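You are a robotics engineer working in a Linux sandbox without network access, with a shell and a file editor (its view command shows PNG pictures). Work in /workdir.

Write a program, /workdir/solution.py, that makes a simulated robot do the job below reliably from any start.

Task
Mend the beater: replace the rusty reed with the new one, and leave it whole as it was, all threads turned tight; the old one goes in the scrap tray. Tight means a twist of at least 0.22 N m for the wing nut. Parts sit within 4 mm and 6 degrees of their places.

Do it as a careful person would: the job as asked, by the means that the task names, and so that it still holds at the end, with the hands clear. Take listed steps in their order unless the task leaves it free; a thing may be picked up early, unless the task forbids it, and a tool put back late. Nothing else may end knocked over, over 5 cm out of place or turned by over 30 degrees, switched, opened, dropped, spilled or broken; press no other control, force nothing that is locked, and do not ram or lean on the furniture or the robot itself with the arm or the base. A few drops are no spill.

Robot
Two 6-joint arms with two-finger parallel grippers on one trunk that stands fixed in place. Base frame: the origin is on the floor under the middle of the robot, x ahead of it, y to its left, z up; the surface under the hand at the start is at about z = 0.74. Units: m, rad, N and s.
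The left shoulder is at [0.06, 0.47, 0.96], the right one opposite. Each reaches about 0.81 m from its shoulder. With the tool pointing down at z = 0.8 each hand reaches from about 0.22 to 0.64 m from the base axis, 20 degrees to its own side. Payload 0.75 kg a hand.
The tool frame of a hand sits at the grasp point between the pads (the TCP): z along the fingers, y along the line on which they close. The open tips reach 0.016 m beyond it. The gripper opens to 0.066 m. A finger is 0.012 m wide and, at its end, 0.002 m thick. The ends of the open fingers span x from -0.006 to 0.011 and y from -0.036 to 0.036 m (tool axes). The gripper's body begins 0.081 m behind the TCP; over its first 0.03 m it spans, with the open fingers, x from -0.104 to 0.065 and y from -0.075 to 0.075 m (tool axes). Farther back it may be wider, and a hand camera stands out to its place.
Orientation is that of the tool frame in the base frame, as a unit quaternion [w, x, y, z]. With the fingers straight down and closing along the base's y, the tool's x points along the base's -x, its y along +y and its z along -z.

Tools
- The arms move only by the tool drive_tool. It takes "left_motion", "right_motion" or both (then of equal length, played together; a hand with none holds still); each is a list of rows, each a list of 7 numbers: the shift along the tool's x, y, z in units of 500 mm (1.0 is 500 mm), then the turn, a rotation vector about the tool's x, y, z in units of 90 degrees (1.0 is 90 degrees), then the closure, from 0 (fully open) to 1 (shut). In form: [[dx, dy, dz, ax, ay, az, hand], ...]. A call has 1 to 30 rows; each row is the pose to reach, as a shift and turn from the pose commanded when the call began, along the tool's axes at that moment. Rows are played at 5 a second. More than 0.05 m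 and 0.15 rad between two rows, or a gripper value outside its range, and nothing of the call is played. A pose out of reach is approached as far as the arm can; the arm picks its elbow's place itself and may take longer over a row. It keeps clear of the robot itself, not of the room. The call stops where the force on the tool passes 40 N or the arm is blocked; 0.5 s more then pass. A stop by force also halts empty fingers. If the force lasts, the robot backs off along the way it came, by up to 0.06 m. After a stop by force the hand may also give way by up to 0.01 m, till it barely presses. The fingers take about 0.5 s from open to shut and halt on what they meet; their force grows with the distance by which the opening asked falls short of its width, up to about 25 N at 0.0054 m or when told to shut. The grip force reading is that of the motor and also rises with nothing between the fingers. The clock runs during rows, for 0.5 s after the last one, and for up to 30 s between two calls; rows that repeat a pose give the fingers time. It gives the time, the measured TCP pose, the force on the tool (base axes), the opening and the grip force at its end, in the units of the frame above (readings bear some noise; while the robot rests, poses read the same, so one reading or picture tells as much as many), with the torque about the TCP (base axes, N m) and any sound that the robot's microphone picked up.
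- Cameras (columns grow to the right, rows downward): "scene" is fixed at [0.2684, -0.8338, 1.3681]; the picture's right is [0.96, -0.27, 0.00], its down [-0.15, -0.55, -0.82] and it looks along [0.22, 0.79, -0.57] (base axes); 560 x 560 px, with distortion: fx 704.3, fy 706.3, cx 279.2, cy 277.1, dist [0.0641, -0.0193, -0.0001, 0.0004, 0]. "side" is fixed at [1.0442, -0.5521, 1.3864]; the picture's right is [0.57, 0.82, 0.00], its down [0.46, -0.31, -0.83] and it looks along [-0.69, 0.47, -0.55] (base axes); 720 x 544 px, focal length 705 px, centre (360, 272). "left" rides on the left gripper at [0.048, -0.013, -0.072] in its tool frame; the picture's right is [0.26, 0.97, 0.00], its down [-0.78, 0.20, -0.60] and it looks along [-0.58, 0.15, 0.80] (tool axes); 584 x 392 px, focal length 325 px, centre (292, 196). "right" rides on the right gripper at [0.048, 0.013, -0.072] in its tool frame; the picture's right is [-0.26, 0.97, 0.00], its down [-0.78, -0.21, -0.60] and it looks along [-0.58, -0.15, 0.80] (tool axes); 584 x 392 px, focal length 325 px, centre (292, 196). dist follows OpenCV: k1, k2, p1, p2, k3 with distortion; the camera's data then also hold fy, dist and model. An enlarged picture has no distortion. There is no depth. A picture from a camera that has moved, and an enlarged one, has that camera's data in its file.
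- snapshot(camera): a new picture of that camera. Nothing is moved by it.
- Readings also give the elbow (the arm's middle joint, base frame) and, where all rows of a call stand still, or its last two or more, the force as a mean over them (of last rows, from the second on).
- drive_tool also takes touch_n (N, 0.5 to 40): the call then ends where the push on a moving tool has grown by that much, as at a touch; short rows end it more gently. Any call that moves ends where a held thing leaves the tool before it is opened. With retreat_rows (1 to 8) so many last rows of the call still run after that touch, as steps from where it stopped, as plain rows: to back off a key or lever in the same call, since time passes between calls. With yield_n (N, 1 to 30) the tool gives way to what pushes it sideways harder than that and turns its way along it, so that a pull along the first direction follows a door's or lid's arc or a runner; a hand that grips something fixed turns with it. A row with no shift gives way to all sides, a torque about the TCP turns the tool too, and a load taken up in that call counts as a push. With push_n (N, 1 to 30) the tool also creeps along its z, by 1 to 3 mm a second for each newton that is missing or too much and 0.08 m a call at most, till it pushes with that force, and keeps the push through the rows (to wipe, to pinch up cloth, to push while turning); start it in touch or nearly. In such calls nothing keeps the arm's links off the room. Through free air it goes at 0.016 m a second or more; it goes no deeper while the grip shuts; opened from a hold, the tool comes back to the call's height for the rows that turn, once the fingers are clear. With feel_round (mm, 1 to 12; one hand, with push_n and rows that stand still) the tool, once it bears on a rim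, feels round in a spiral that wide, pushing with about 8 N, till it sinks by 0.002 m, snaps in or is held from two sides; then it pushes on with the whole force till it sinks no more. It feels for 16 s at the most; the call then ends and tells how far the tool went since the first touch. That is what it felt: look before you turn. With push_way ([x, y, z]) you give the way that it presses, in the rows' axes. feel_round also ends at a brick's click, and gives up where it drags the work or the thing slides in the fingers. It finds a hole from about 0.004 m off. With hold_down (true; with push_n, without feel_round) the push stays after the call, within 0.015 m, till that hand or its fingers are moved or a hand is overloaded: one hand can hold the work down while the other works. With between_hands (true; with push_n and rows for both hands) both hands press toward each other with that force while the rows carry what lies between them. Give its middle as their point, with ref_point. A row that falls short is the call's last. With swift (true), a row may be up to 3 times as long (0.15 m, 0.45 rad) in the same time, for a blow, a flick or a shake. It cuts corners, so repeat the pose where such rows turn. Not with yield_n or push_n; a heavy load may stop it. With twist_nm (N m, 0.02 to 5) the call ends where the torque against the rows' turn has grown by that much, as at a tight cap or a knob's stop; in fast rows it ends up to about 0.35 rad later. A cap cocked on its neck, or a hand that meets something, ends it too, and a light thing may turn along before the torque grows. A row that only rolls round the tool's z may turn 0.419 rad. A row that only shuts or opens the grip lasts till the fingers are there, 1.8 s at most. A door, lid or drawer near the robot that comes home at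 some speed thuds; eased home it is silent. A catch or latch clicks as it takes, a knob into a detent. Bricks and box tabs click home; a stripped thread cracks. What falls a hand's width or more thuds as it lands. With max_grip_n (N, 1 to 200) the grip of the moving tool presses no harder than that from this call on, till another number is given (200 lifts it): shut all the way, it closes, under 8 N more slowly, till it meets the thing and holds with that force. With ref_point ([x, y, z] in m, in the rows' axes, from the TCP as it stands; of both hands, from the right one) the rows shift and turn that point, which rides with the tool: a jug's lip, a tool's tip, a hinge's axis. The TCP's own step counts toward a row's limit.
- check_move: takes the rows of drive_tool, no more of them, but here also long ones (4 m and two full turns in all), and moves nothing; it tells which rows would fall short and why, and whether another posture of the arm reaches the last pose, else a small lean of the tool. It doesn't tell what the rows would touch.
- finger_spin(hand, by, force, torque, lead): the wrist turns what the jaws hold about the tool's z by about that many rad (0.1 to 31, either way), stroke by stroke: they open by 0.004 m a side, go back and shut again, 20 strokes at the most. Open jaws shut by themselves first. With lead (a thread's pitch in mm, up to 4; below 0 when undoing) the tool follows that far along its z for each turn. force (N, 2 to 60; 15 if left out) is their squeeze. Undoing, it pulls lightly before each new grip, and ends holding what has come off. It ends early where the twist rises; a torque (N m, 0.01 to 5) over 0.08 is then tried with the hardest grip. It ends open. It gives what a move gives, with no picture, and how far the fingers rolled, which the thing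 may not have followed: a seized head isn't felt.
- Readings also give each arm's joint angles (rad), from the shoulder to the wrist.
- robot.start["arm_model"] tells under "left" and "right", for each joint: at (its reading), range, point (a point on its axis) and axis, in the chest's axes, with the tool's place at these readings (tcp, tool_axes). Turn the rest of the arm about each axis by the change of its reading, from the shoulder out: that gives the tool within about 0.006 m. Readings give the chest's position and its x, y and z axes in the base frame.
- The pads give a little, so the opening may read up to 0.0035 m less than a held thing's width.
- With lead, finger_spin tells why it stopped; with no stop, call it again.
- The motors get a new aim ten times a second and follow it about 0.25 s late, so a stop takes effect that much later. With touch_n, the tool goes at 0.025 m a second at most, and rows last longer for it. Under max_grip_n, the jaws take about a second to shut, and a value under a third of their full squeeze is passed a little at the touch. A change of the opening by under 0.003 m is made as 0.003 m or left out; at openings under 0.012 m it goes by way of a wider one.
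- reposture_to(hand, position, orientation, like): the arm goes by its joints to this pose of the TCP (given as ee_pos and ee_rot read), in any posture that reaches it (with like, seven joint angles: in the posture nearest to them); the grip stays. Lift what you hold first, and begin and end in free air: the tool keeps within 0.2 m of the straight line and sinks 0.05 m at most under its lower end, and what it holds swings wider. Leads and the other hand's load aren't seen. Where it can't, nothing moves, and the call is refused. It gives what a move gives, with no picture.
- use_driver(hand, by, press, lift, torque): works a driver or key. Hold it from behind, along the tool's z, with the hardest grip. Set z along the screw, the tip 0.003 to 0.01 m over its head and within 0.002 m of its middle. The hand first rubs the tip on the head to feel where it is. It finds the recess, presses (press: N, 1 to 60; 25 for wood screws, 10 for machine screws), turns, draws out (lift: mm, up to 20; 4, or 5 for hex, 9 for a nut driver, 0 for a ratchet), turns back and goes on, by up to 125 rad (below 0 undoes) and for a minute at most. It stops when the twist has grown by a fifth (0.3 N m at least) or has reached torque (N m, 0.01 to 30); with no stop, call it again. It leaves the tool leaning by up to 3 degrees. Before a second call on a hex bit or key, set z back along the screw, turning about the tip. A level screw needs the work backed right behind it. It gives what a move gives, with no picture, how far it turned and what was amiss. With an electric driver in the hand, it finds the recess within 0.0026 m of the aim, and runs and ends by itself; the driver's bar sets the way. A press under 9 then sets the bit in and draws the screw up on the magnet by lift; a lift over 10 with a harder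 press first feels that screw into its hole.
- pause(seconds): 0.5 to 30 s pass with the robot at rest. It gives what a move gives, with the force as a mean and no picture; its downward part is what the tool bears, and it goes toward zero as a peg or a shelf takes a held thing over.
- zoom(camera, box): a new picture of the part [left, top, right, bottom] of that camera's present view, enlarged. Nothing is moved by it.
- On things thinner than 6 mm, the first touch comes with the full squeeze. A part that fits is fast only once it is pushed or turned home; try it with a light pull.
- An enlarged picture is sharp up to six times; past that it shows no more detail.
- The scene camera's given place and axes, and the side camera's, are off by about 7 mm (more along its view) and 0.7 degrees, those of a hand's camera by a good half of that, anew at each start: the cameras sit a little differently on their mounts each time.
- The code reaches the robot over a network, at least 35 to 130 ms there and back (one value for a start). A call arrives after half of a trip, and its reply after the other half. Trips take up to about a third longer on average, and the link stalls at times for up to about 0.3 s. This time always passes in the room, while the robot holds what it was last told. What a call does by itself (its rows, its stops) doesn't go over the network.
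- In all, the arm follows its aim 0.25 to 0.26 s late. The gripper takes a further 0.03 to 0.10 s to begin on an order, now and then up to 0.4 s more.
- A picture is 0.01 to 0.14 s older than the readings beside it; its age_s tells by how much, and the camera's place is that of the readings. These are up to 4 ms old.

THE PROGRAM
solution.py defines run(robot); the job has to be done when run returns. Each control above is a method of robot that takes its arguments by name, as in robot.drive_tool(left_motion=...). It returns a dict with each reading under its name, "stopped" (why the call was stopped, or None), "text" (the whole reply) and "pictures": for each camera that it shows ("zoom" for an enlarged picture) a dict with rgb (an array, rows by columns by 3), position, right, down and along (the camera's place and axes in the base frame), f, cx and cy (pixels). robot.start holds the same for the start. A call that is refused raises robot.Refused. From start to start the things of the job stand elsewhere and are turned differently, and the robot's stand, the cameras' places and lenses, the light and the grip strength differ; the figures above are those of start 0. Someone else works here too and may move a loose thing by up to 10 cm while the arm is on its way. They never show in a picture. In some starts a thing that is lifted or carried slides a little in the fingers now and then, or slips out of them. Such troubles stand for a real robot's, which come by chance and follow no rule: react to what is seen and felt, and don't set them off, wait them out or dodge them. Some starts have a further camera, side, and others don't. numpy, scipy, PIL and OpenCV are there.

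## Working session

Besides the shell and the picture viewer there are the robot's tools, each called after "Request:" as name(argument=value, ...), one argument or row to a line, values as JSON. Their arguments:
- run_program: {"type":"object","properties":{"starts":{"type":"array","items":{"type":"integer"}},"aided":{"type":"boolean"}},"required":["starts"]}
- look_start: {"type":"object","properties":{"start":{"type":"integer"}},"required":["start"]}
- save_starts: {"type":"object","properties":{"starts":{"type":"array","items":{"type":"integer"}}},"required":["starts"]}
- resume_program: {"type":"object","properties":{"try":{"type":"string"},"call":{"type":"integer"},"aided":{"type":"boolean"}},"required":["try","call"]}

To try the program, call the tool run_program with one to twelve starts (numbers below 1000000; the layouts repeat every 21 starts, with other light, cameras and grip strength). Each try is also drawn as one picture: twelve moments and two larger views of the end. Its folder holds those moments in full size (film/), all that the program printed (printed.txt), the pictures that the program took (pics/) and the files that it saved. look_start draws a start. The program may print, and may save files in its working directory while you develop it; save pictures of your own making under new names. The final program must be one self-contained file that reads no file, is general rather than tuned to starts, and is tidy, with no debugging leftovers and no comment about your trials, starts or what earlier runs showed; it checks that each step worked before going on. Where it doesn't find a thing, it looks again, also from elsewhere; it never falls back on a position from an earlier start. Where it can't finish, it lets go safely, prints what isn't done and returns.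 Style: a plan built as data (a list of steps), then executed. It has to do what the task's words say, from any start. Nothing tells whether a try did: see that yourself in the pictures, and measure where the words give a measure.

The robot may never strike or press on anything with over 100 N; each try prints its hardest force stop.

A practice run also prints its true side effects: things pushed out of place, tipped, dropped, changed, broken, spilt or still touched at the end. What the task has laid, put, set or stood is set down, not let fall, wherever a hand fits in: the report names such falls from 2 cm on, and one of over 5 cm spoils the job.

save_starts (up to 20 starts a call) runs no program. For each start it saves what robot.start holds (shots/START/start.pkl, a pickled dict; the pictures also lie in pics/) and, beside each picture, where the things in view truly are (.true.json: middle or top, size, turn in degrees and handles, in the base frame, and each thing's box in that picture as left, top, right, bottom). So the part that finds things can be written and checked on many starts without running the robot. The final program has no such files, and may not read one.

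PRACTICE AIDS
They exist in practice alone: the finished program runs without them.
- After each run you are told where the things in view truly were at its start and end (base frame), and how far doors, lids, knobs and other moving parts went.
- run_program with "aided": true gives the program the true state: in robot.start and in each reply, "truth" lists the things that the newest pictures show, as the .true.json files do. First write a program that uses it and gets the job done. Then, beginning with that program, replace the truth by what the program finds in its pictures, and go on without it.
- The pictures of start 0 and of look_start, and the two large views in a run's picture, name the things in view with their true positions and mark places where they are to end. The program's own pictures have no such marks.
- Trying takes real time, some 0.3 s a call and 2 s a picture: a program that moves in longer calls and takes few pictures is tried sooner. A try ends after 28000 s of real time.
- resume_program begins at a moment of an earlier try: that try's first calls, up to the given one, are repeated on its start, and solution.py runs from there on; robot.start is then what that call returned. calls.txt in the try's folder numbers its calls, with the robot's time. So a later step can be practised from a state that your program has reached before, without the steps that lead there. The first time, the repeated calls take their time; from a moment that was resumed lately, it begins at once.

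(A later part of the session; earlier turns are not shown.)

```bash
cd /workdir && cat src/e_arm.py src/f_bench.py
```

```text
# ---------------------------------------------------------------- the arms

UPPER_ARM, FOREARM, HAND_LENGTH = np.array([0.0595, 0, 0.3]), 0.3, 0.2
JOINT_AXES = np.array([Z, Y, Y, Z, Y, Z])
JOINT_RANGE = np.array([(-1.7, 1.7), (-1.2, 1.17), (0.55, 2.7), (-1.9, 1.9), (0.3, 2.12), (-2.92, 2.92)])
WEIGHTS = {1: ((0.02, 0, 0.2), 8.0), 2: ((0, 0, 0.15), 7.0), 5: ((0.01, 0, 0.09), 6.0)}    # link: where, N
DROOP = np.array([0, 20, 9, 0, 0, 0]) * 1e-3            # rad by which the joints rest beyond their aim,
DRAG = np.array([1.6, 13, 6, 2.8, 2.5, 4]) * 1e-3       # by which they trail it,
JERK = np.array([1.2, 3, 3.5, 2, 2.5, 2.5]) * 1e-3      # and by which a small step of theirs comes out amiss
RUN_UP = np.array([7, 10, 12, 10, 10, 10]) * 1e-3       # rad that they must move to come to rest alike each time
SLACK = np.array([0.8, 1, 1.2, 2.5, 2, 1.5]) * 1e-3     # rad of the readings' error that change with posture
ROLL = np.eye(6)[5]
WRIST_REACH, FULL_OPENING = 0.59, 0.066
FINGER_TIP = np.array([3.6, 0, 15.4]) * MM
DOWN = turned(Y * np.pi)


def links(q):
    """The frames after each of the six joints, and the tool's, from the shoulder."""
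    frames, here = [], np.eye(4)
    for angle, axis, reach in zip(q, JOINT_AXES, (0 * Z, 0 * Z, UPPER_ARM, FOREARM * Z, 0 * Z, 0 * Z)):
        here = here @ pose(reach, turn(axis * angle))
        frames.append(here)
    return np.array(frames + [here @ pose(HAND_LENGTH * Z)])


def joint_rates(frames, point):
    """How a point of the tool shifts, and the tool turns, with each joint."""
    axes = np.einsum("jab,jb->ja", frames[:6, :3, :3], JOINT_AXES)
    return np.r_[np.cross(axes, point - frames[:6, :3, 3]).T, axes.T]


def joints_for(tool):
    """Joint angles for a tool pose seen from the shoulder, elbow up; the arm is straight where it is too far."""
    wrist = tool[:3, 3] - HAND_LENGTH * tool[:3, 2]
    out, upper = np.hypot(*wrist[:2]), norm(UPPER_ARM)
    bend = np.arccos(np.clip((wrist @ wrist - upper ** 2 - FOREARM ** 2) / (2 * upper * FOREARM), -1, 1))
    kink = np.arctan2(UPPER_ARM[0], UPPER_ARM[2])
    lean = np.arctan2(out, wrist[2]) - np.arctan2(FOREARM * np.sin(bend), upper + FOREARM * np.cos(bend))
    q = [np.arctan2(wrist[1], wrist[0]), lean - kink, bend + kink]
    rest = (turn(Z * q[0]) @ turn(Y * (q[1] + q[2]))).T @ tool[:3, :3]
    return np.r_[q, np.arctan2(rest[1, 2], rest[0, 2]), np.arccos(np.clip(rest[2, 2], -1, 1)),
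                 np.arctan2(rest[2, 1], -rest[2, 0])]


def ease_of(q):
    """How far (rad) the joints stay from their limits; below zero they are beyond them."""
    return min((q - JOINT_RANGE[:, 0]).min(), (JOINT_RANGE[:, 1] - q).min())


class Arm(Thing):
    """An arm, as the tool's true pose. Its value: the joint readings' offsets, their slack, and their sag by load."""

    def __init__(self, belief, side, link):
        self.link, self.sign = link, 1 if side == "left" else -1
        self.shoulder = np.array([0.06, 0.47 * self.sign, 0.96])
        foot = Thing(belief, "shoulder", value=pose(self.shoulder), doubt=doubts(1.2, 1.2, 0.15))
        doubt = np.r_[0.024, 0.02, 0.02, 0.06, 0.045, 0.055, SLACK, 0, 0.0012, 0.003, 0.008, 0.008, 0]
        super().__init__(belief, side, PALM, foot, np.zeros(18), doubt)
        usual, rates = links((0.8 * -self.sign, 0.45, 1.2, 0, 1.45, 0)), np.zeros((3, len(belief.cov)))
        rates[:, self.slot][:, :6] = joint_rates(usual, usual[-1, :3, 3])[:3]
        belief.measure(rates, np.zeros(3), np.full(3, 10 * MM))      # the offsets turn the tool more than they shift it
        self.fingers = [Thing(belief, "finger", finger(s), self) for s in (-1, 1)]
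        s = -self.sign
        mount = np.c_[(-0.256 * s, 0.9667, 0), (-0.7757, -0.2054 * s, -0.5967), (-0.5768, -0.1527 * s, 0.8025)]
        mount = pose((0.048, 0.0129 * s, -0.0723), Rotation.from_matrix(mount).as_matrix())
        self.camera = Thing(belief, side + " camera", (), self, mount, doubts(2.4, 2.4, 0.3, 0.3))
        self.camera.loosen_along_z(4.5 * MM)
        self.joints = self.aim = self.cached = self.load = self.held_width = None
        self.offset, self.way, self.opening = DROOP.copy(), np.zeros(6), FULL_OPENING

    stepped = staticmethod(np.add)

    def read(self, reply):
        """Take in the readings."""
        q = np.array(reply[self.name + "_joint angles"])[[0, 1, 3, 4, 5, 6]]
        q *= (-1, 1, 1, -1, 1, -1) if self.name == "left" else 1
        frames = links(q)
        rates = joint_rates(frames, frames[-1, :3, 3])[:3]
        miss = reply[self.name + "_ee_pos"] - self.shoulder - frames[-1, :3, 3]
        q += rates.T @ np.linalg.solve(rates @ rates.T + 0.02 * np.eye(3), miss)
        if self.joints is not None:
            kept = np.exp(-norm((q - self.joints) * (1, 1, 1, 1, 1, 0.1)) / 0.4 - 0.01)
            scale = np.ones(len(self.belief.cov))
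            scale[self.slot][6:12] = kept
            self.belief.cov *= np.outer(scale, scale)
            self.value = self.value * scale[self.slot]
            self.loosen(np.r_[np.zeros(6), SLACK * np.sqrt(1 - kept ** 2), np.zeros(6)])
        self.joints, self.cached = q, None
        self.torques = sum(joint_rates(frames, at(frames[i], where))[2] * -weight * (np.arange(6) <= i)
                           for i, (where, weight) in WEIGHTS.items()) - (0, 6, 2.7, 0, 0, 0)
        self.width, self.twist = reply[self.name + "_width"], -frames[-1, :3, 2] @ reply[self.name + "_torque"]
        for s, thing in zip((-1, 1), self.fingers):
            thing.value = pose(Y * s * self.width / 2)

    @property
    def errors(self):
        return self.value[:6] + self.value[6:12] + self.value[12:] * self.torques

    @property
    def frames(self):
        if self.cached is None or self.cached[0] is not self.value:
            self.cached = self.value, links(self.joints + self.errors)
        return self.parent.pose @ self.cached[1]

    @property
    def pose(self):
        return self.frames[-1]

    def own_rates(self):
        rates = joint_rates(self.frames, np.zeros(3))
        return np.c_[rates, rates, rates * self.torques]

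    def solids(self, q=None):
        frames = self.frames if q is None else self.parent.pose @ links(q + self.errors)
        return [(PALM, frames[-1])] + [(shape, frames[i]) for i, shape in LINKS.items()]

    def finger_solids(self, tool, opening):
        return [(thing.shape, tool @ pose(Y * s * opening / 2)) for s, thing in zip((-1, 1), self.fingers)]

    def body(self, q):
        """The arm with its fingers and its load, as they would be at these readings."""
        solids = self.solids(q)
        move = solids[0][1] @ inv(self.pose)
        riders = [thing for thing in self.belief.things if thing is not self and thing.rides_on(self)]
        return solids + [(shape, move @ where) for thing in riders for shape, where in thing.solids()]

    def solve(self, target):
        """The joint readings at which the tool would truly be at this pose."""
        return joints_for(inv(self.parent.pose) @ target) - self.errors

    def ease(self, target):
        return ease_of(self.solve(target))

    def hoisted(self, target, height):
        """The pose so far above another, drawn in where the arm is too short."""
        target = raised(target, height)
        wrist = at(target, -HAND_LENGTH * Z) - self.shoulder
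        excess = max(np.hypot(*wrist[:2]) - np.sqrt(max(WRIST_REACH ** 2 - wrist[2] ** 2, 0.04)), 0)
        return pose(-excess * unit(wrist * (1, 1, 0))) @ target

    def commanded(self, aim=None):
        return pose(self.shoulder) @ links(self.aim if aim is None else aim)[-1]

    def synchronise(self):
        """Make the commanded pose a known one."""
        self.aim, self.offset = self.joints - DROOP, DROOP.copy()
        x, y, z, w = Rotation.from_matrix(self.commanded()[:3, :3]).as_quat()
        self.link.call("reposture_to", hand=self.name, position=self.commanded()[:3, 3].tolist(),
                       orientation=[float(v) for v in (w, x, y, z)])

    def drive(self, aims, openings=None, **options):
        """Play joint aims, a row each; gives why the robot stopped, if it did."""
        openings = np.broadcast_to(self.opening if openings is None else openings, len(aims))
        for first in range(0, len(aims), 30):
            start, rows, spin = inv(self.commanded()), [], np.zeros(3)
            for aim, opening in zip(aims[first:first + 30], openings[first:]):
                step = start @ self.commanded(aim)
                short = turn_of(step)
                spin = min(short, short - 2 * np.pi * unit(short), key=lambda v: norm(v - spin))
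                rows.append(np.r_[step[:3, 3] / 0.5, spin / (np.pi / 2), 1 - opening / FULL_OPENING].tolist())
                last, self.opening = aim, float(opening)
            stopped = self.link.call("drive_tool", **{self.name + "_motion": rows}, **options)["stopped"]
            self.aim = self.joints - self.offset if stopped else last
            if stopped:
                return stopped
        return None

    def follow(self, path, holds=1, free=True, **options):
        """Lead the joints through readings, aiming past each by what its friction keeps back."""
        aims, here, before = [], self.joints, self.aim
        for q in path:
            moves = np.abs(q - here) > 0.0012
            self.way, here = np.where(moves, np.sign(q - here), self.way), np.where(moves, q, here)
            aim = here - self.offset + DRAG * self.way
            step = gap(self.commanded(before), self.commanded(aim))
            count = int(max(norm(step[:3]) / 0.047, norm(step[3:]) / 0.14)) + 1
            aims += [before + (aim - before) * (i + 1) / count for i in range(count)]
            before = aim
        stopped = self.drive(aims + [before] * holds, **options)
        if free and not stopped:
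            self.offset = self.joints - self.aim + DRAG * self.way
        return stopped

    def line(self, *targets, speed=0.1, **options):
        """Take the tool straight through poses (m/s)."""
        path = []
        for start, target in zip((self.pose,) + targets, targets):
            step = gap(start, target)
            count = int(max(norm(step[:3]) / speed, norm(step[3:]) / min(6 * speed, 0.55)) * 5) + 1
            path += [self.solve(nudged(start, step * (i + 1) / count)) for i in range(count)]
        if any(np.abs(b - a).max() > 0.6 or ease_of(b) < -0.15 for a, b in zip([self.joints] + path, path)):
            raise Trouble(f"the {self.name} arm cannot go straight there")
        return self.follow(path, **options)

    def swing(self, route, speed=0.2):
        """Take the joints straight through these readings."""
        path = []
        for start, end in zip([self.joints] + route, route):
            distance = norm(links(end)[-1, :3, 3] - links(start)[-1, :3, 3])
            count = int(max(distance / speed, np.abs(end - start).max() / 0.6) * 5) + 1
            path += list(np.linspace(start, end, count + 1)[1:])
        self.offset = (self.offset + DROOP) / 2
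        return self.follow(path)

    def rolled(self, angle, pace=0.4):
        """Aims that turn the tool about its own axis, by so many rad a row at most."""
        return list(np.linspace(self.aim, self.aim + ROLL * angle, int(abs(angle) / pace) + 2)[1:])

    def grip(self, opening, rows=1, **options):
        return self.drive([self.aim] * rows, opening, **options)

    def misses(self, target, points):
        """By how much points of the tool and its turn miss a pose, and how that changes with each joint."""
        frames = self.frames
        now = at(frames[-1], points)
        rates = [joint_rates(frames, point) for point in now]
        return (np.r_[(at(target, points) - now).ravel(), gap(frames[-1], target)[3:]],
                np.concatenate([r[:3] for r in rates] + [rates[0][3:]]))

    def settle(self, target, points, across, up, lean, tries):
        """Work the tool's points to within so many mm of their places, by as few joints as will do."""
        allowed = np.r_[np.tile((across, across, up), len(points)) * MM, [lean * DEG] * 3]
        for _ in range(tries):
            miss, rates = self.misses(target, points)
            miss, rates = miss / allowed, rates / allowed[:, None]
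            if np.linalg.norm(miss.reshape(-1, 3), axis=1).max() < 1:
                break
            choices = []
            for used in itertools.product((0, 1), repeat=6):
                part = rates * used
                step = np.linalg.solve(part.T @ part + 100 * np.eye(6), part.T @ miss)
                jerk = JERK * np.where(np.sign(step) == self.way, 1, 1.6)
                if any(used) and np.all(np.abs(step[np.flatnonzero(used)]) > 0.0012):
                    choices.append((norm(part @ step - miss) ** 2 + 0.5 * np.sum((part * jerk) ** 2), step))
            stopped = choices and self.follow([self.joints + min(choices, key=lambda c: c[0])[1]])
            if stopped:
                return stopped
        return None

    def approach(self, target, points, across, up, tries=5):
        """Come down to a pose, the same way again and again, until the tool's points land within so many mm."""
        q = self.solve(target)
        back = self.solve(raised(target, 0.009)) - q
        way = np.where(back > 0, -1, 1)
        back = -way * np.maximum(np.abs(back), RUN_UP)
        aim = q - self.offset + DRAG * way
        for attempt in range(tries):
            ramp = [aim + back * share for share in (0.8, 0.6, 0.45, 0.3, 0.15, 0, 0)]
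            stopped = self.drive([aim + back - 2 * DRAG * way] * 2 + ramp)
            if stopped:
                return stopped
            self.way, self.offset = way, self.joints - aim + DRAG * way
            miss = (at(target, points) - at(self.pose, points)) / MM
            if np.hypot(*miss.T[:2]).max() < across * (1 + 0.1 * attempt) and np.abs(miss[:, 2]).max() < up:
                break
            aim = aim + (q - self.joints) * (0.7 if attempt else 1)
        return None


class Link:
    """The robot, with both arms kept up to date from each of its replies."""

    def __init__(self, robot, belief):
        self.robot, self.reply = robot, robot.start
        self.arms = [Arm(belief, side, self) for side in ("left", "right")]
        for arm in self.arms:
            arm.read(robot.start)

    def call(self, tool, **arguments):
        reply = getattr(self.robot, tool)(**arguments)
        if "left_ee_pos" in reply:
            self.reply = reply
            for arm in self.arms:
                arm.read(reply)
        return reply


# ---------------------------------------------------------------- the bench and how it is watched

TABLE_HEIGHT = 0.74
CAP_SEAT, REED_SEAT, BLOCK_SEAT = pose(Z * 0.111), pose(Z * 0.030), pose(Z * 0.010)
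STUD_SPAN, STUD_TOP, THREAD_TOP, NUT_SEAT = 0.129, 0.147, 0.141, 0.135
CELL, MAP_CORNER, MAP_SIZE = 0.005, np.array([0.1, -0.6]), (140, 240)


def corners(things):
    return np.concatenate([at(thing.pose, part.corners) for thing in things for part in thing.shape])


class Mat:
    """A map of where the bare mat has been seen."""

    cells = np.dstack([np.moveaxis(np.indices(MAP_SIZE), 0, 2) * CELL + MAP_CORNER, np.full(MAP_SIZE, TABLE_HEIGHT)])

    def __init__(self):
        self.bare = np.zeros(MAP_SIZE, np.uint8)

    def add(self, view):
        colours = view.read(view.pixels(self.cells), cv2.GaussianBlur(view.rgb, (0, 0), 1.2))
        green = (likeness("mat", colours) > 0.7) & (colours[..., 1] > 35)
        self.bare |= cv2.morphologyEx(green.astype(np.uint8), cv2.MORPH_OPEN, np.ones((3, 3)))

    def add_under(self, thing):
        own = at(inv(thing.pose), self.cells)[..., :2]
        self.bare |= np.all(np.abs(own) < thing.shape[0].corners[:, :2].max(axis=0) + 0.012, axis=2)

    def margins(self, shape, places):
        """How far inside the mat a shape stays at each of these poses."""
        bare = cv2.morphologyEx(self.bare, cv2.MORPH_CLOSE, np.ones((3, 3)))
        depth = cv2.distanceTransform(np.pad(bare, 1), cv2.DIST_L2, 5)[1:-1, 1:-1] * CELL
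        dots, places = np.concatenate([part.dots for part in shape]), np.array(places)
        points = dots @ places[:, :2, :3].transpose(0, 2, 1) + places[:, None, :2, 3]
        cells = np.clip(((points - MAP_CORNER) / CELL).round().astype(int), 0, np.array(MAP_SIZE) - 1)
        return depth[cells[..., 0], cells[..., 1]].min(axis=1)


class Bench:
    """The arms, the cameras and the things of the job."""

    def __init__(self, robot):
        self.belief = belief = Belief()
        self.link, self.mat = Link(robot, belief), Mat()
        self.arms = self.left, self.right = self.link.arms
        picture = robot.start["pictures"]["scene"]
        axes = Rotation.from_matrix(np.c_[picture["right"], picture["down"], picture["along"]]).as_matrix()
        self.scene = Thing(belief, "scene camera", value=pose(picture["position"], axes), doubt=doubts(5, 5, 0.5, 0.5))
        self.scene.loosen_along_z(9 * MM)
        self.lenses = {camera: View(robot.start["pictures"][camera.name.split()[0]], camera)
                       for camera in (self.scene, self.left.camera, self.right.camera)}
        self.table = Thing(belief, "table", value=pose(Z * TABLE_HEIGHT), doubt=doubts(up=1.5))
        self.frame = Thing(belief, "beater", FRAME, self.table)
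        self.cap = Thing(belief, "cap", CAP, self.frame, CAP_SEAT, doubts(0.1))
        self.nuts = {name: Thing(belief, name + " nut", NUT, self.frame, pose((0, s * STUD_SPAN, NUT_SEAT)), doubts(yaw=3))
                     for name, s in (("left", 1), ("right", -1))}
        self.old_reed = Thing(belief, "rusty reed", reed_shape("dark"), self.frame, REED_SEAT, doubts(0.3))
        self.block = Thing(belief, "reed block", BLOCK, self.table)
        self.new_reed = Thing(belief, "new reed", reed_shape("blue"), self.block, BLOCK_SEAT, doubts(0.7, 0.3, 0.3, 0.3))
        self.tray = Thing(belief, "scrap tray", TRAY, self.table)
        for thing in (self.frame, self.block, self.tray):
            self.mark_found(thing, False)

    def mark_found(self, thing, found):
        for other in self.belief.things:
            if other.rides_on(thing):
                other.found = found

    def base_of(self, thing):
        """What stands on the table, or is held, and bears a thing."""
        return thing if thing.parent is self.table or thing.parent in self.arms else self.base_of(thing.parent)

    def group(self, thing):
        """What is looked for to tell where a thing is."""
        if thing is self.frame:
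            return [thing] + [self.cap] * (self.cap.parent is thing)
        if thing is self.block:
            return [self.new_reed] * (self.new_reed.parent is thing) + [thing]
        return [thing]

    def view(self, camera, points=None):
        """A new picture; with points, enlarged round them as far as that shows more."""
        name, lens = camera.name.split()[0], self.lenses[camera]
        if points is not None:
            pixels = np.clip(lens.pixels(points), 0, lens.size)
            scale = lens.focal[0] / np.linalg.norm(points - camera.pose[:3, 3], axis=1).mean()
            times = min((lens.size / (np.ptp(pixels, axis=0) + 0.03 * scale)).min(), 3000 / scale, 6)
            if times > 1.25:
                half = lens.size / times / 2
                middle = np.clip((pixels.min(axis=0) + pixels.max(axis=0)) / 2, half, lens.size - half)
                window = [int(v) for v in np.r_[middle - half, middle + half].round()]
                return View(self.link.call("zoom", camera=name, box=window)["pictures"]["zoom"], camera)
        return View(self.link.call("snapshot", camera=name)["pictures"][name], camera)

    def see(self, view, things, need=0.72):
        """Take in what the view tells of things that belong together; gives whether they showed."""
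        sighting = in_view(view, things) and sight(view, things)
        good = bool(sighting) and sighting.is_good(need)
        if good:
            self.belief.restore(sighting.state)
        return good

    def see_again(self, view, thing, doubt, pivot=None, need=0.72):
        """The same for a thing that may have been moved by about so much; it takes clear signs to believe that."""
        before, things, fits = self.belief.state(), self.group(thing), []
        if not in_view(view, things):
            return False
        for share in (0, 0.2, 1, 0.25):
            self.belief.restore(before)
            if share == 0.25:                         # once more, from where the widest fit took it
                thing.value = fits[-1][0].state[0][self.belief.things.index(thing)]
            thing.loosen(share * doubt, pivot)
            fits.append((sight(view, things), self.belief.state(), need if share <= 0.2 else max(need, 0.8)))
            if fits[0][0].share > 0.96 and fits[0][0].surprise < 8:
                break
        fits = [(fit, state) for fit, state, least in fits if fit.is_good(least)]
        best = max((fit.score for fit, _ in fits), default=0)
        self.belief.restore(next((state for fit, state in fits if fit.score + 0.1 * fit.count + 3 > best), before))
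        return bool(fits) and self.see(view, things, need)

    def hubs(self, view, near, reach):
        """Poses where a view shows something like a nut's top, a ring round a dark hole; the likeliest first."""
        offsets = np.moveaxis(np.mgrid[-reach:reach:MM, -reach:reach:MM], 0, 2)
        points = np.dstack([offsets + near[:2, 3], np.full(offsets.shape[:2], self.table.pose[2, 3] + 0.011)])
        picture = np.log(view.read(view.pixels(points))[..., ::2].sum(axis=2) + 30)
        radius = np.hypot(*np.mgrid[-10:11, -10:11])
        hole, ring, round_it = (cv2.filter2D(picture, -1, zone / zone.sum())
                                for zone in (radius < 2.3, (radius > 4) & (radius < 6.5), (radius > 8) & (radius < 10)))
        score, found = np.minimum(ring - hole, 2 * (ring - round_it) + 0.3), []
        for nut in self.nuts.values():
            score[np.linalg.norm(points - nut.pose[:3, 3], axis=2) < 0.02 * nut.found] = 0
        while len(found) < 5 and score.max() > 0.1:
            found.append(points.reshape(-1, 3)[np.argmax(score)])
            score[np.linalg.norm(points - found[-1], axis=2) < 0.01] = 0
        return [flat(*point, yaw * DEG) for point in found for yaw in range(0, 180, 30)]

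    def search(self, view, thing, near, reach):
        """Look for a thing that stands on the table, outward from a pose."""
        before, was_found, small = self.belief.state(), thing.found, thing.shape is NUT
        if small:
            places, doubt = self.hubs(view, near, reach), doubts(1.5, yaw=12)
        else:
            steps = itertools.product(np.arange(-4, 5) * 0.12, np.arange(-4, 5) * 0.12, np.array([0, 40, -40, 90]) * DEG)
            steps = sorted((s for s in steps if np.hypot(*s[:2]) <= reach), key=lambda s: np.hypot(*s[:2]) + 0.12 * abs(s[2]))
            places, doubt = [pose((x, y, 0)) @ near @ turned(Z * yaw) for x, y, yaw in steps], doubts(44, yaw=14)
        self.mark_found(thing, True)

        def tried(place, share):
            self.belief.restore(before)
            thing.place(flat(*place[:2, 3], 0, yaw_of(place)), share * doubt, self.table)
            if not view.inside(view.pixels(thing.pose[:3, 3]), -40):
                return None
            sighting = sight(view, self.group(thing))
            self.belief.restore(sighting.state)
            sighting.place = thing.pose
            outline = sum(Marks(view, part, anywhere=True).outline.sum() for part in self.group(thing))
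            whole = sighting.count > 0.55 * outline and thing.pose[0, 3] > 0.19
            return sighting if whole and sighting.count > (20 if small else 40) and sighting.share > 0.45 else None

        best = None
        for place in places:
            if 0.19 < place[0, 3] < 0.7 and (small or not (best and best.share > 0.87)):
                sighting = tried(place, 1)
                again = sighting and tried(sighting.place, 0.3)
                best = max(filter(None, (best, sighting, again)), key=lambda s: s.score, default=None)
        found = best is not None and best.share > 0.72
        self.belief.restore(best.state if found else before)
        self.mark_found(thing, was_found or found)
        return found
```

```bash
cd /workdir && cat src/g_moves.py src/h_plans.py
```

```text
# ---------------------------------------------------------------- getting about

HOIST, HOISTS = 0.035, list(itertools.product(range(8), repeat=2))


def hand(place=(0, 0, 0), heading=0.0, lean=0.0):
    """A tool pose with the fingers down, then swung toward where the camera looks."""
    return flat(*place, heading) @ turned(-Y * lean) @ DOWN


class Mover(Bench):
    """Takes the arms about without touching anything, and finds places to look from."""

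    def __init__(self, robot):
        super().__init__(robot)
        self.keep_out = []

    def other(self, arm):
        return self.right if arm is self.left else self.left

    def surroundings(self, *skipped):
        """All solids but those of these things and of what rides on them."""
        things = [thing for thing in self.belief.things if not any(thing.rides_on(skip) for skip in skipped)]
        return [solid for thing in things for solid in thing.solids()] + [(FURNITURE, self.table.pose)] + self.keep_out

    def route(self, arm, target):
        """Joint readings that lead to a pose with room to spare, the lowest such way; or None."""
        bases = [thing for thing in self.belief.things if thing.parent is self.table and thing.found] + [self.other(arm)]
        obstacles = [[solid for thing in self.belief.things if thing.rides_on(base) for solid in thing.solids()]
                     for base in bases] + [[(FURNITURE, self.table.pose)]] + [[solid] for solid in self.keep_out]
        obstacles, end = [Solids(solids) for solids in obstacles], arm.solve(target)

        def rooms(q):
            body = Solids(arm.body(q))
            return np.array([body.room(obstacle) for obstacle in obstacles])

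        ends = [(links(q)[-1, :2, 3], rooms(q)) for q in (arm.joints, end)]
        if ends[1][1].min() < -0.002 or ease_of(end) < -0.05:
            return None

        @functools.cache
        def clear(a, b):
            count = int(max(norm(links(a)[-1, :3, 3] - links(b)[-1, :3, 3]) / 0.02, np.abs(np.subtract(b, a)).max() / 0.12))
            for q in np.linspace(a, b, count + 2)[1:]:
                need = np.minimum(*(room + 0.2 * norm(links(q)[-1, :2, 3] - place) for place, room in ends))
                if np.any(rooms(q) < np.minimum(need, 0.028) - 0.003):
                    return False
            return True

        lows = np.array([arm.pose[2, 3], target[2, 3]])
        for detour in ([], [self.rest_pose(arm)]):
            for up, down in sorted(HOISTS, key=lambda counts: max(lows + HOIST * np.array(counts)) + 0.001 * sum(counts)):
                stops = ([arm.hoisted(arm.pose, HOIST * (i + 1)) for i in range(up)] + detour
                         + [arm.hoisted(target, HOIST * (down - i)) for i in range(down)])
                route = [np.clip(arm.solve(stop), *JOINT_RANGE.T) for stop in stops] + [end]
                if all(clear(tuple(a), tuple(b)) for a, b in zip([arm.joints] + route, route)):
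                    return route
        return None

    def travel(self, arm, target):
        route = self.route(arm, target)
        if route is None and self.rest(self.other(arm)):
            route = self.route(arm, target)
        if route is None:
            raise Trouble(f"the {arm.name} arm finds no free way")
        self.check(arm, arm.swing(route, 0.12 if arm.load else 0.22))

    def check(self, arm, stopped):
        if stopped:
            raise Trouble(f"the {arm.name} arm was stopped: {stopped}")

    @staticmethod
    def rest_pose(arm):
        return hand((0.3, 0.38 * arm.sign, 1.1), -50 * DEG * arm.sign, 8 * DEG)

    def rest(self, arm):
        """Take an empty hand out of the way; gives whether it moved."""
        away = norm(gap(arm.pose, self.rest_pose(arm))[:3]) > 0.05 and not arm.load
        route = away and self.route(arm, self.rest_pose(arm))
        if route:
            self.check(arm, arm.swing(route, 0.25))
        return bool(route)

    def vantage(self, arm, points, heading, slope, distance, also=(), leeway=180):
        """A free tool pose from which the arm's camera sees the points well.

        It looks, as nearly as may be, along that heading, by that slope off the vertical and from that far;
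        the heading may be missed by so many degrees."""
        around, lens, mount = Solids(self.surroundings(arm) + list(also)), self.lenses[arm.camera], arm.camera.value
        screens, middle = self.other(arm).solids(), (points.min(axis=0) + points.max(axis=0)) / 2
        swerves = [s for s in (0, 15, -15, 30, -30, 50, -50, 75, -75, 110, -110, 180) if abs(s) <= leeway]
        changes = itertools.product(swerves, (0, -12, 12, -25, 25), (1, 1.2, 0.85, 1.45, 1.8), (0.4, 0.2, 0))
        costs = {change: abs(change[0]) / 60 + abs(change[1]) / 25 + abs(np.log(change[2])) * 2.5 for change in changes}
        best, best_cost = None, np.inf
        for (swerve, tip, scale, above), cost in sorted(costs.items(), key=lambda item: item[1]):
            if cost >= best_cost:
                break
            way = mount[:3, :3] @ unit(Z - above * Y)
            axes = hand((0, 0, 0), heading + swerve * DEG, slope + tip * DEG - np.arccos(way[2]))[:3, :3]
            eye = middle - axes @ way * distance * scale
            tool = pose(eye - axes @ mount[:3, 3], axes)
            if arm.ease(tool) > 0.03:
                shown = lens.inside(lens.pixels(points, tool @ mount), 15)
                shown &= ~blocked(eye, points, screens + arm.finger_solids(tool, arm.width), 0.002)
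                cost += 4 * (1 - shown.mean())
                if cost < best_cost and Solids(arm.body(arm.solve(tool))).room(around) > 0.025:
                    best, best_cost = tool, cost
        return best

    def go_to_look(self, arm, *wishes):
        """Take a free arm's camera to such a place; gives whether there was one."""
        tool = None if arm.load else self.vantage(arm, *wishes)
        route = tool is not None and self.route(arm, tool)
        if route:
            self.check(arm, arm.swing(route))
        return bool(route)

    def find(self, thing, near, reach=0.15):
        """Search for a thing round a pose: with the scene camera, then with each hand's from several sides."""
        region = near[:3, 3] + min(0.7 * reach, 0.15) * np.array([X, -X, Y, -Y])
        for side in (None, 0, -70, 70):
            for arm in sorted(self.arms, key=lambda arm: norm(arm.shoulder - near[:3, 3])):
                if side is None:
                    view = self.view(self.scene, region + Z * 0.05 if reach < 0.2 else None)
                elif self.go_to_look(arm, region, (side - 30 * arm.sign) * DEG, 30 * DEG, 0.3 if thing.shape is NUT else 0.36):
                    view = self.view(arm.camera)
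                else:
                    continue
                if self.search(view, thing, near, reach):
                    return
                if side is None and not self.rest(arm) and not self.rest(self.other(arm)):
                    break
        raise Trouble(f"the {thing.name} is not to be found")


# ---------------------------------------------------------------- choosing grasps and places

def pinches(top, depth, offsets=(0,)):
    """Ways to hold a long thing across its thickness: the tool's pose on it, and what speaks against that.

    The fingers reach so many mm below its top, or as far as the hand's body lets them."""
    found = []
    for offset, lean, heading in itertools.product(offsets, range(-24, 37, 6), (90, -90)):
        tool = hand((0, offset * MM, 0), heading * DEG, lean * DEG) @ pose(-FINGER_TIP)
        clearance = min(at(tool, part.corners)[:, 2].min() for part in PALM) / MM
        reach = min(depth - 5 * abs(np.sin(lean * DEG)), clearance - 9)
        cost = 0.3 * (lean / 45) ** 2 + 0.3 * (offset / 30) ** 2 + 0.1 * (lean < 0) + 0.015 * (depth - reach)
        found.append((raised(tool, (top - reach) * MM), cost))
    return found


class Handling:
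    """How a kind of thing is held, how far it is lifted out of its seat and how much room it takes on the mat."""

    def __init__(self, grasps, width, spare, lift, space=()):
        self.grasps, self.width, self.opening, self.lift, self.space = grasps, width, width + spare, lift, space


REED_DEPTH, CRAMPED = 36, 2.0
FOR_FRAME = Handling(pinches(135, 21), 0.034, 0.024, 0.012)
FOR_CAP = Handling(pinches(24, 20.5), 0.034, 0.022, 0.05, [box(25, 154, (3, 60)), box(52, 30, (3, 80)), box(78, 30, (80, 200))])
FOR_REED = Handling(pinches(90, REED_DEPTH, (0, -13, 13, -26, 26)), 0.012, 0.028, 0.04, [box(30, 122, (3, 95))])
FOR_NUT = Handling([(hand(Z * 0.0185, heading), 0) for heading in (0, np.pi)], 0.04, 0.013, 0.03, [box(20, 46, (3, 40))])
TRAY_FLOOR, TRAY_SIDE, REED_HEIGHT, LAST_LEAN = 0.004, 0.0595, 0.09, 76 * DEG


class Planner(Mover):
    """Works out which arm holds what, how, and where things are put."""

    def handling(self, thing):
        return (FOR_FRAME if thing is self.frame else FOR_CAP if thing is self.cap
                else FOR_NUT if thing.shape is NUT else FOR_REED)

    def seat(self, thing):
        """Where a part is put on the frame; a nut, at the start of its thread."""
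        if thing.shape is NUT:
            return pose((0, STUD_SPAN if thing is self.nuts["left"] else -STUD_SPAN, THREAD_TOP))
        return CAP_SEAT if thing is self.cap else REED_SEAT

    def neighbours(self, *things):
        """What stands on the table besides these things."""
        return Solids([solid for solid in self.surroundings(*self.arms, *things) if solid[0] is not FURNITURE])

    def choose(self, thing, stations, gone=(), near=()):
        """The cost, arm and grasp that best serve to hold a thing at all these poses; None if there is none.

        What is gone will be out of the way by then; the fingers may come close to what is near.
        A cost of CRAMPED or more means that there is next to no room or reach to spare."""
        handling, options = self.handling(thing), []
        held = thing.parent in self.arms
        for arm in [thing.parent] if held else self.arms:
            for grasp, cost in [(inv(thing.value), 0)] if held else handling.grasps:
                eases = (arm.ease(place @ grasp) for place in stations)
                eases = list(itertools.takewhile(lambda ease: ease > -0.02, eases))
                if len(eases) == len(stations):
                    options.append((cost + max(0.35 - min(eases), 0) + CRAMPED * (min(eases) < 0.06), arm, grasp))
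        if not options:
            return None
        wide = Solids(self.surroundings(*self.arms, thing, *gone))
        close = self.neighbours(thing, *gone, *near)
        found = []
        for cost, arm, grasp in sorted(options, key=lambda option: option[0])[:30]:
            rooms = (min(Solids(arm.solids(arm.solve(place @ grasp))).room(wide),
                         Solids(arm.finger_solids(place @ grasp, handling.opening)).room(close) + 0.005)
                     for place in stations)
            rooms = list(itertools.takewhile(lambda room: room > 0.002 * (not held), rooms))
            if len(rooms) == len(stations):
                found.append((cost + CRAMPED * (min(rooms) < 0.007), arm, grasp))
                if min(rooms) >= 0.007:
                    break
        return min(found, key=lambda option: option[0], default=None)

    def ways_out(self, thing, place):
        """A thing's poses from its place out into the free; a reed leaves the frame over the posts, to the front."""
        if self.handling(thing) is FOR_REED and norm(gap(self.frame.pose @ REED_SEAT, place)[:3]) < 0.02:
            return [place, raised(place, 0.091), pose(-0.045 * self.frame.pose[:3, 0]) @ raised(place, 0.105)]
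        return [place, raised(place, self.handling(thing).lift)]

    def spot(self, thing, gone=()):
        """The cost, arm and grasp for laying a thing aside, and the free place on the mat for it; or None."""
        here, space, reserved = thing.pose, self.handling(thing).space, []
        if thing.shape is NUT and self.cap.parent is self.old_reed.parent is self.frame:
            for_cap = self.spot(self.cap, [nut for nut in self.nuts.values() if nut.parent is not self.table])
            reserved = [(FOR_CAP.space, for_cap[3])] if for_cap else []
        yaws = np.arange(0, 360, 45) * DEG if thing.shape is NUT else yaw_of(here) + np.arange(-60, 61, 15) * DEG
        places = [flat(x, here[1, 3] + y, self.table.pose[2, 3], yaw) for x in np.arange(0.215, 0.62, 0.015)
                  for y in np.arange(-0.3, 0.31, 0.02) for yaw in yaws]
        margins = self.mat.margins(thing.shape, places)
        around = Solids(self.surroundings(*self.arms, thing, *gone) + reserved)
        edgy = 4 * np.maximum(0.035 - margins, 0) + 4 * np.maximum(0.26 - np.array(places)[:, 0, 3], 0)
        weights = (1, 1, 0, 0, 0, 0.1 * (thing is self.cap))
        ranked = sorted(np.flatnonzero(margins > 0.012), key=lambda i: norm(gap(here, places[i]) * weights) + edgy[i])
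        free = ((places[i], edgy[i]) for i in ranked if Solids([(space, places[i])]).room(around) > 0.002)
        start = [] if thing.parent in self.arms else self.ways_out(thing, here)
        found = []
        for place, drawback in itertools.islice(free, 60 if start else 2000):
            choice = self.choose(thing, start + [raised(place, -0.006), raised(place, 0.03)], gone)
            found += [(choice[0] + drawback,) + choice[1:] + (place,)] if choice else []
            if sum(option[0] < CRAMPED for option in found) >= (8 if start else 40) or (choice and choice[0] < 0.1):
                break
        return min(found, key=lambda option: option[0], default=None)

    def tipping(self, place, side, lean):
        """The shifts of the open hand by which a reed that leans in the tray is let down on the lower finger's tip."""
        def edge(angle):
            return REED_HEIGHT * (side * np.sin(angle) * self.tray.pose[:3, 0] + np.cos(angle) * Z)
        reed = self.old_reed
        depth = REED_HEIGHT - at(inv(reed.value), FINGER_TIP)[2] if reed.parent in self.arms else REED_DEPTH * MM
        out = max(depth - 0.015, 0) * place[:3, 2]
        first = lean + np.arcsin((FULL_OPENING - FOR_REED.width) / 2 / REED_HEIGHT)
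        return [pose(out + edge(angle) - edge(first)) @ place for angle in np.linspace(first, LAST_LEAN, 4)]

    def scrap_place(self, gone=()):
        """The cost, arm and grasp for the rusty reed, where it is leant in the tray and how it is let down; or None."""
        reed, found = self.old_reed, []
        start = [] if reed.parent in self.arms else self.ways_out(reed, reed.pose)
        for side, lean, flip in itertools.product((1, -1), np.array((20, 8)) * DEG, (0, np.pi)):
            foot = (-side * (TRAY_SIDE - 0.012), 0, TRAY_FLOOR + 0.004 * np.sin(lean))
            place = self.tray.pose @ pose(foot, turn(Y * side * lean) @ turn(Z * flip))
            path = self.tipping(place, side, lean)
            choice = self.choose(reed, start + [raised(place, 0.04), place, path[-1]], gone, [self.tray])
            found += [(choice[0] + 0.1 * (lean < 0.2),) + choice[1:] + (place, path)] if choice else []
        return min(found, key=lambda option: option[0], default=None)

    def seat_for(self, part, gone=()):
        """The cost, arm and grasp for putting a part on the frame, and its seat, any way round; or None."""
        start = [] if part.parent in self.arms else self.ways_out(part, part.pose)
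        seats = [self.seat(part) @ turned(Z * yaw * DEG) for yaw in range(0, 360, 30 if part.shape is NUT else 180)]
        choices = [(self.choose(part, start + self.ways_out(part, self.frame.pose @ seat), gone), seat) for seat in seats]
        return min((choice + (seat,) for choice, seat in choices if choice), key=lambda option: option[0], default=None)

    def slide_choice(self, place):
        """The cost, arm and grasp for sliding the beater to a place, and a pose to pass on the way; or None."""
        here, around = self.frame.pose, self.neighbours(self.frame)

        def room(a, b):
            return min(Solids([(FRAME, nudged(a, gap(a, b) * share))]).room(around) for share in (0.25, 0.5, 0.75, 1))

        passes = [pose(Y * aside) @ nudged(here, gap(here, place) * share)
                  for aside in (0, 0.01, -0.01, 0.022, -0.022, 0.035, -0.035) for share in (0.5, 0.25, 0.75)]
        rooms = [min(room(here, via), room(place, via), 0.02) for via in passes]
        choice = max(rooms) > min(0.008, 0.7 * room(here, here), 0.7 * room(place, place)) and self.choose(
            self.frame, [here, raised(here, 0.02), place])
        return choice + (passes[np.argmax(rooms)],) if choice else None

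    def effort(self):
        """What speaks against doing the job with the beater where it is."""
        nuts, total = list(self.nuts.values()), 0.0
        for plan in (lambda: self.seat_for(self.new_reed, nuts + [self.cap, self.old_reed]),
                     lambda: self.scrap_place(nuts + [self.cap]), lambda: self.spot(self.cap, nuts),
                     lambda: self.spot(nuts[0]), lambda: self.spot(nuts[1])):
            choice = plan()
            if choice is None:
                return np.inf
            total += choice[0]
        return total

    def work_place(self):
        """Where on the mat the arms can best work on the beater; None if that is where it stands."""
        here, kept = self.frame.pose, self.frame.value
        places = [flat(x, here[1, 3] + y, here[2, 3], yaw * DEG) for x in np.arange(0.35, 0.5, 0.01)
                  for y in np.arange(-0.12, 0.121, 0.015) for yaw in (0, 10, -10, 20, -20)]

        def drawback(place):
            points = at(place, (STUD_SPAN * Y, -STUD_SPAN * Y, 0 * Y))[:, :2]
            far = np.array([np.linalg.norm(points - arm.shoulder[:2], axis=1) for arm in self.arms])
            return (5 * np.maximum(far[:, :2].min(axis=0) - 0.53, 0).sum() + 3 * np.maximum(far[:, 2] - 0.58, 0).sum()
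                    + norm(gap(here, place) * (0.5, 0.5, 0, 0, 0, 0.3)))

        around = self.neighbours(self.frame)
        margins = self.mat.margins(FRAME[1:], places)         # at a pinch, the foot's rim may stand over the edge
        ranked = sorted((drawback(place) + 8 * max(0.035 - margin, 0), i)
                        for i, (place, margin) in enumerate(zip(places, margins)) if margin > 0.003)
        free = (places[i] for _, i in ranked if Solids([(FRAME, places[i])]).room(around) > 0.015)
        found = [(self.effort(), None)]
        for place in itertools.islice(free, 60):
            if sum(effort < CRAMPED for effort, _ in found) > 3 or found[0][0] < 0.3:
                break
            choice = self.slide_choice(place)
            self.frame.value = inv(self.table.pose) @ place
            effort = self.effort() + choice[0] + 0.2 if choice else np.inf
            self.frame.value = kept
            found += [(effort, place)] * bool(effort < np.inf)
        effort, place = min(found, key=lambda option: option[0])
        if effort == np.inf:
            raise Trouble("there is no place where the arms reach all parts of the beater")
        return place
```

```bash
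cd /workdir && sed -n 1,290p src/i_job.py
```

```text
# ---------------------------------------------------------------- the job

INF = np.inf
PITCH = 0.001
SNUG, ENOUGH, TIGHT = 0.13, 0.3, 0.36       # N m as read, with up to 0.06 of the wrist's own friction
MOVED, NUDGED = doubts(22, yaw=7), doubts(5, yaw=2)
SLID = np.array([6 * MM, 0.3 * MM, 9 * MM, 0.4 * DEG, 6 * DEG, 0.5 * DEG])      # in the tool's axes
TIPPED = np.array([4 * MM, 0.7 * MM, 6 * MM, 2 * DEG, 10 * DEG, 3 * DEG])


class Job(Planner):
    """The steps. Each can be begun again after trouble, and goes on from what is then known."""

    def __init__(self, robot):
        super().__init__(robot)
        self.home, self.astray, self.origins, self.troubles = None, [], {}, 0

    # ---- looking

    def survey(self):
        """Find the beater, and learn from views of it how each arm and camera truly stand."""
        middle = flat(0.46, 0, TABLE_HEIGHT, 0)
        for arm in self.arms:
            arm.synchronise()
        if not self.search(self.lenses[self.scene], self.frame, middle, 0.4):
            self.find(self.frame, middle, 0.4)
        self.keep_out = [(NEIGHBOURS, pose(self.frame.pose[:3, 3]))]
        for arm in sorted(self.arms, key=lambda arm: -abs(arm.pose[1, 3])):
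            self.rest(arm)
        for arm in self.arms:
            shown = 0
            for heading, slope, distance in ((-80, 35, 0.36), (-20, 40, 0.36), (-150, 25, 0.32), (90, 12, 0.32)):
                points = corners([self.frame, self.cap])[np.r_[:32, -8:0]]
                if self.go_to_look(arm, points, heading * DEG * arm.sign, slope * DEG, distance):
                    view = self.view(arm.camera)
                    self.see(view, arm.fingers)
                    if self.see_again(view, self.frame, MOVED, need=0.86):
                        self.mat.add(view)
                        shown += 1
            self.rest(arm)
            if shown < 2:
                raise Trouble(f"the {arm.name} hand's camera does not show the beater")
        view = self.view(self.scene)
        if self.see(view, self.group(self.frame)):
            self.mat.add(view)

    def locate(self, thing, aside):
        """Find a thing that stands beside the beater, and have a hand's camera confirm it."""
        if not thing.found:
            self.find(thing, self.frame.pose @ flat(0, aside, 0, 90 * DEG), 0.3)
        arm = self.left if thing.pose[1, 3] > 0 else self.right
        points, shown = corners(self.group(thing)), 0
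        for heading in (-90 * arm.sign, 0):
            if self.go_to_look(arm, points, heading * DEG, 30 * DEG, 0.32):
                view = self.view(arm.camera)
                shown += self.see_again(view, thing, MOVED)
                self.mat.add(view)
        self.rest(arm)
        if not shown:
            self.mark_found(thing, False)
            raise Trouble(f"the {thing.name} is not where it seemed to be")

    def see_from_aside(self, arm, thing):
        """Have a hand look at a thing that the other's camera does not show; None if it cannot."""
        if not self.go_to_look(arm, corners(self.group(thing)), -50 * DEG * arm.sign, 40 * DEG, 0.3):
            return None
        view = self.view(arm.camera)
        shown = self.see_again(view, thing, MOVED) if in_view(view, self.group(thing)) else None
        self.rest(arm)
        return shown

    def confirm(self, camera, thing, points=None):
        """Look at a thing that stands; it is trouble if it, or what bears it, has gone or been moved."""
        base = self.base_of(thing)
        was, view = base.pose, self.view(camera, points)
        shown = self.see_again(view, base, MOVED)
        if thing not in self.group(base):
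            self.see(view, [thing])
        if not shown:
            hidden = not in_view(view, self.group(base))
            shown = self.see_from_aside(self.other(camera.parent), base)
            if not (hidden if shown is None else shown):
                self.astray.append(base)
                raise Trouble(f"the {base.name} is not where it was")
        if norm(gap(was, base.pose) * (1, 1, 1, 0.1, 0.1, 0.1)) > 0.012:
            raise Trouble(f"the {base.name} has been moved")

    def see_load(self, arm, view):
        """See how the load lies in the hand; the fingers' opening changes where it slides between them."""
        doubt = TIPPED if arm.load.shape is NUT else SLID
        if abs(arm.width - arm.held_width) > 0.0007:
            arm.load.loosen(0.6 * doubt, FINGER_TIP)
            arm.held_width = arm.width
        return self.see_again(view, arm.load, doubt, FINGER_TIP)

    def is_askew(self, part):
        """Whether a held nut has tipped or ridden up between the fingers."""
        return part.shape is NUT and part.parent in self.arms and (
            tilt_of(DOWN @ part.value) > 8 * DEG or part.value[2, 3] < 0.012)

    # ---- taking and leaving

    def reach_for(self, arm, thing, grasp):
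        """Bring the open hand round a thing, looking on the way."""
        self.rest(self.other(arm))
        self.travel(arm, arm.hoisted(thing.pose @ grasp, 0.08))
        arm.opening = self.handling(thing).opening
        self.confirm(arm.camera, thing)
        self.check(arm, arm.line(raised(thing.pose @ grasp, 0.024), speed=0.07))
        self.confirm(arm.camera, thing)
        self.check(arm, arm.line(thing.pose @ grasp, speed=0.03))
        self.confirm(arm.camera, thing)
        self.check(arm, arm.settle(thing.pose @ grasp, [FINGER_TIP], 1.3, 1.6, 1.5, 5))

    def shut_on(self, arm, thing):
        """Grip a thing and take it over."""
        width = self.handling(thing).width
        arm.grip(max(width - 0.012, 0), 4)
        if not -0.007 < arm.width - width < 0.002:
            raise Trouble(f"the {arm.name} hand did not get hold of the {thing.name}")
        self.origins[thing] = thing.parent, thing.value
        thing.hang_on(arm)
        thing.loosen(np.r_[0.3 * MM, 1 * MM, 0.3 * MM, 0.7 * DEG, 0.7 * DEG, 0.7 * DEG], FINGER_TIP)
        arm.load, arm.held_width = thing, arm.width

    def lift_out(self, arm, thing, grasp):
        """Take a thing out of its seat or off the mat, and see how it lies in the hand."""
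        base = self.base_of(thing)
        self.reach_for(arm, thing, grasp)
        way = self.ways_out(thing, thing.pose)
        self.shut_on(arm, thing)
        self.raise_load(arm, way, base)

    def raise_load(self, arm, way, base):
        thing = arm.load
        self.check(arm, arm.line(*[place @ inv(way[0]) @ arm.pose for place in way[1:]], speed=0.03))
        thing.loosen(doubts(0.7, 0.7, 1.5, 1.5), FINGER_TIP)
        if thing.shape is not NUT:                    # the fingers hold a flat thing square, midway between them
            normal = thing.value[:3, 0] * np.sign(thing.value[1, 0])
            square = nudged(thing.value, np.r_[-thing.value[1, 3] * Y, np.cross(normal, Y)])
            thing.pin(square, np.array([INF, 0.8 * MM, INF, 0.8 * DEG, INF, 0.8 * DEG]))
        view = self.view(arm.camera)
        self.see_load(arm, view)
        if base is not thing:
            base.loosen(doubts(1, yaw=0.4))
            if not self.see(view, self.group(base)) and thing.shape is NUT:
                self.confirm(arm.camera, base)

    def let_go(self, arm, parent):
        """Open the hand; the thing then stands level on the table or in the frame."""
        thing, arm.load = arm.load, None
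        arm.grip(self.handling(thing).opening, 3)
        del self.origins[thing]
        thing.hang_on(parent)
        thing.loosen(doubts(1.5, 10, 5, 1.5))
        height = self.seat(thing)[2, 3] if parent is self.frame else 0
        thing.pin(flat(*thing.value[:2, 3], height, yaw_of(thing.value)), doubts(INF, 0, 0, INF))

    def withdraw(self, arm):
        self.check(arm, arm.line(raised(arm.pose, 0.025), arm.hoisted(arm.pose, 0.06), speed=0.06))

    def lay(self, arm, place):
        """Set the load down on the mat."""
        thing = arm.load

        def tool(height):
            target = raised(place, height) @ inv(thing.value)
            return raised(target, max(place[2, 3] + height + 0.001 - at(target, FINGER_TIP)[2], 0))

        self.travel(arm, tool(0.03))
        self.see_load(arm, self.view(arm.camera))
        self.check(arm, arm.line(tool(0.006), speed=0.04))
        self.check(arm, arm.line(tool(-0.0015), speed=0.015, free=False))
        self.let_go(arm, self.table)
        self.withdraw(arm)
        self.confirm(arm.camera, thing)

    def lay_aside(self, part):
        choice = self.spot(part)
        if choice is None:
            raise Trouble(f"there is no free place for the {part.name}")
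        self.lay(choice[1], choice[3])

    # ---- the beater as a whole

    def slide(self, place):
        """Take the beater by its cap and slide it over the mat to a place; it is too heavy to be lifted."""
        choice = self.slide_choice(place)
        if choice is None:
            raise Trouble("there is no free way for the beater")
        _, arm, grasp, via = choice
        self.reach_for(arm, self.frame, grasp)
        self.home = self.frame.pose if self.home is None else self.home
        self.shut_on(arm, self.frame)
        grasp, offset = inv(self.frame.value), arm.offset
        for stop in (via, via, place, place, place):      # a repeated move makes up for what the drag kept back
            arm.line(raised(stop @ grasp, 0.0015), speed=0.03)
        arm.offset = offset
        arm.line(raised(arm.pose, gap(arm.pose, place @ grasp)[2]), free=False)
        self.let_go(arm, self.table)
        self.frame.loosen(doubts(3, yaw=1.5))
        self.withdraw(arm)
        self.confirm(arm.camera, self.frame)
        if norm(gap(self.frame.pose, place) * (1, 1, 0, 0, 0, 0.15)) > 0.025:
            raise Trouble("the beater did not get to its place")

    def fetch_beater(self):
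        self.mat.add_under(self.frame)
        place = self.work_place()
        if place is not None:
            self.slide(place)

    def return_beater(self):
        if self.home is not None:
            self.slide(self.home)

    # ---- the nuts

    @staticmethod
    def turning_grasps(nut):
        """The hand keeps the height at which it holds the free nut, wherever that is on its thread."""
        return [raised(grasp, max(THREAD_TOP - 0.001 - nut.value[2, 3], 0)) for grasp, _ in FOR_NUT.grasps]

    def reach_to_turn(self, nut, way):
        """Bring a hand round a nut on its stud so that the wrist can roll this way; gives the arm."""
        choice = self.choose(nut, self.ways_out(nut, raised(nut.pose, 0.004)))
        if choice is None:
            raise Trouble(f"no arm reaches the {nut.name}")
        arm = choice[1]
        self.reach_for(arm, nut, min(self.turning_grasps(nut), key=lambda g: abs(way * arm.solve(nut.pose @ g)[5] + 0.5)))
        return arm

    def stroke(self, arm, nut, angle, pace=0.4, wait=3, **options):
        """Grip the nut and turn it; gives why the robot stopped, if it did."""
        start = arm.joints[5]
        stopped = arm.drive([arm.aim] * wait + arm.rolled(angle, pace), FOR_NUT.width - 0.009, **options)
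        angle = arm.joints[5] - start
        height = max(nut.value[2, 3] - angle / (2 * np.pi) * PITCH, NUT_SEAT - 0.3 * PITCH)
        nut.value = raised(nut.value, height - nut.value[2, 3]) @ turned(-Z * angle)
        return stopped

    def half_turn(self, arm, nut, way, pace=0.4, **options):
        stopped = self.stroke(arm, nut, way * min(np.pi, 2.0 - way * arm.joints[5]), pace, **options)
        if arm.width < FOR_NUT.width - 0.006:
            raise Trouble(f"the fingers slipped off the {nut.name}")
        return stopped

    def wind_back(self, arm, way):
        """Open the hand and roll it back to the nut's other wings."""
        back = np.pi * (way * arm.joints[5] > np.pi - 2.8)
        self.check(arm, arm.drive([arm.aim] * 2 + arm.rolled(-way * back), FOR_NUT.opening))

    def recentre(self, arm, nut):
        """Look at the nut between the open fingers and set the hand on it again."""
        self.frame.loosen(doubts(1, yaw=0.3))
        nut.loosen(doubts(0, 0.1, 0, 4))
        self.confirm(arm.camera, nut)
        grasp = min(self.turning_grasps(nut), key=lambda g: norm(gap(arm.pose, nut.pose @ g)))
        self.check(arm, arm.settle(nut.pose @ grasp, [FINGER_TIP], 1.2, 1.5, 2, 4))

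    def unscrew(self, side):
        nut = self.nuts[side]
        if nut.parent is self.frame:
            arm = self.reach_to_turn(nut, -1)
            for count in itertools.count(1):
                self.check(arm, self.half_turn(arm, nut, -1))
                if nut.value[2, 3] > THREAD_TOP + 0.7 * PITCH:
                    break
                self.wind_back(arm, -1)
                if count % 3 == 1:
                    self.recentre(arm, nut)
            way = self.ways_out(nut, nut.pose)
            self.shut_on(arm, nut)
            self.raise_load(arm, way, self.frame)
        if nut.parent in self.arms:
            self.lay_aside(nut)

    # ---- the cap and the reeds

    def remove_cap(self):
        choice = self.spot(self.cap)
        if choice is None:
            raise Trouble("there is no free place for the cap")
        _, arm, grasp, place = choice
        if self.cap.parent is self.frame:
            self.lift_out(arm, self.cap, grasp)
        self.lay(arm, place)
        self.old_reed.loosen(doubts(0.7, 0, 0.7, 0.2))
```

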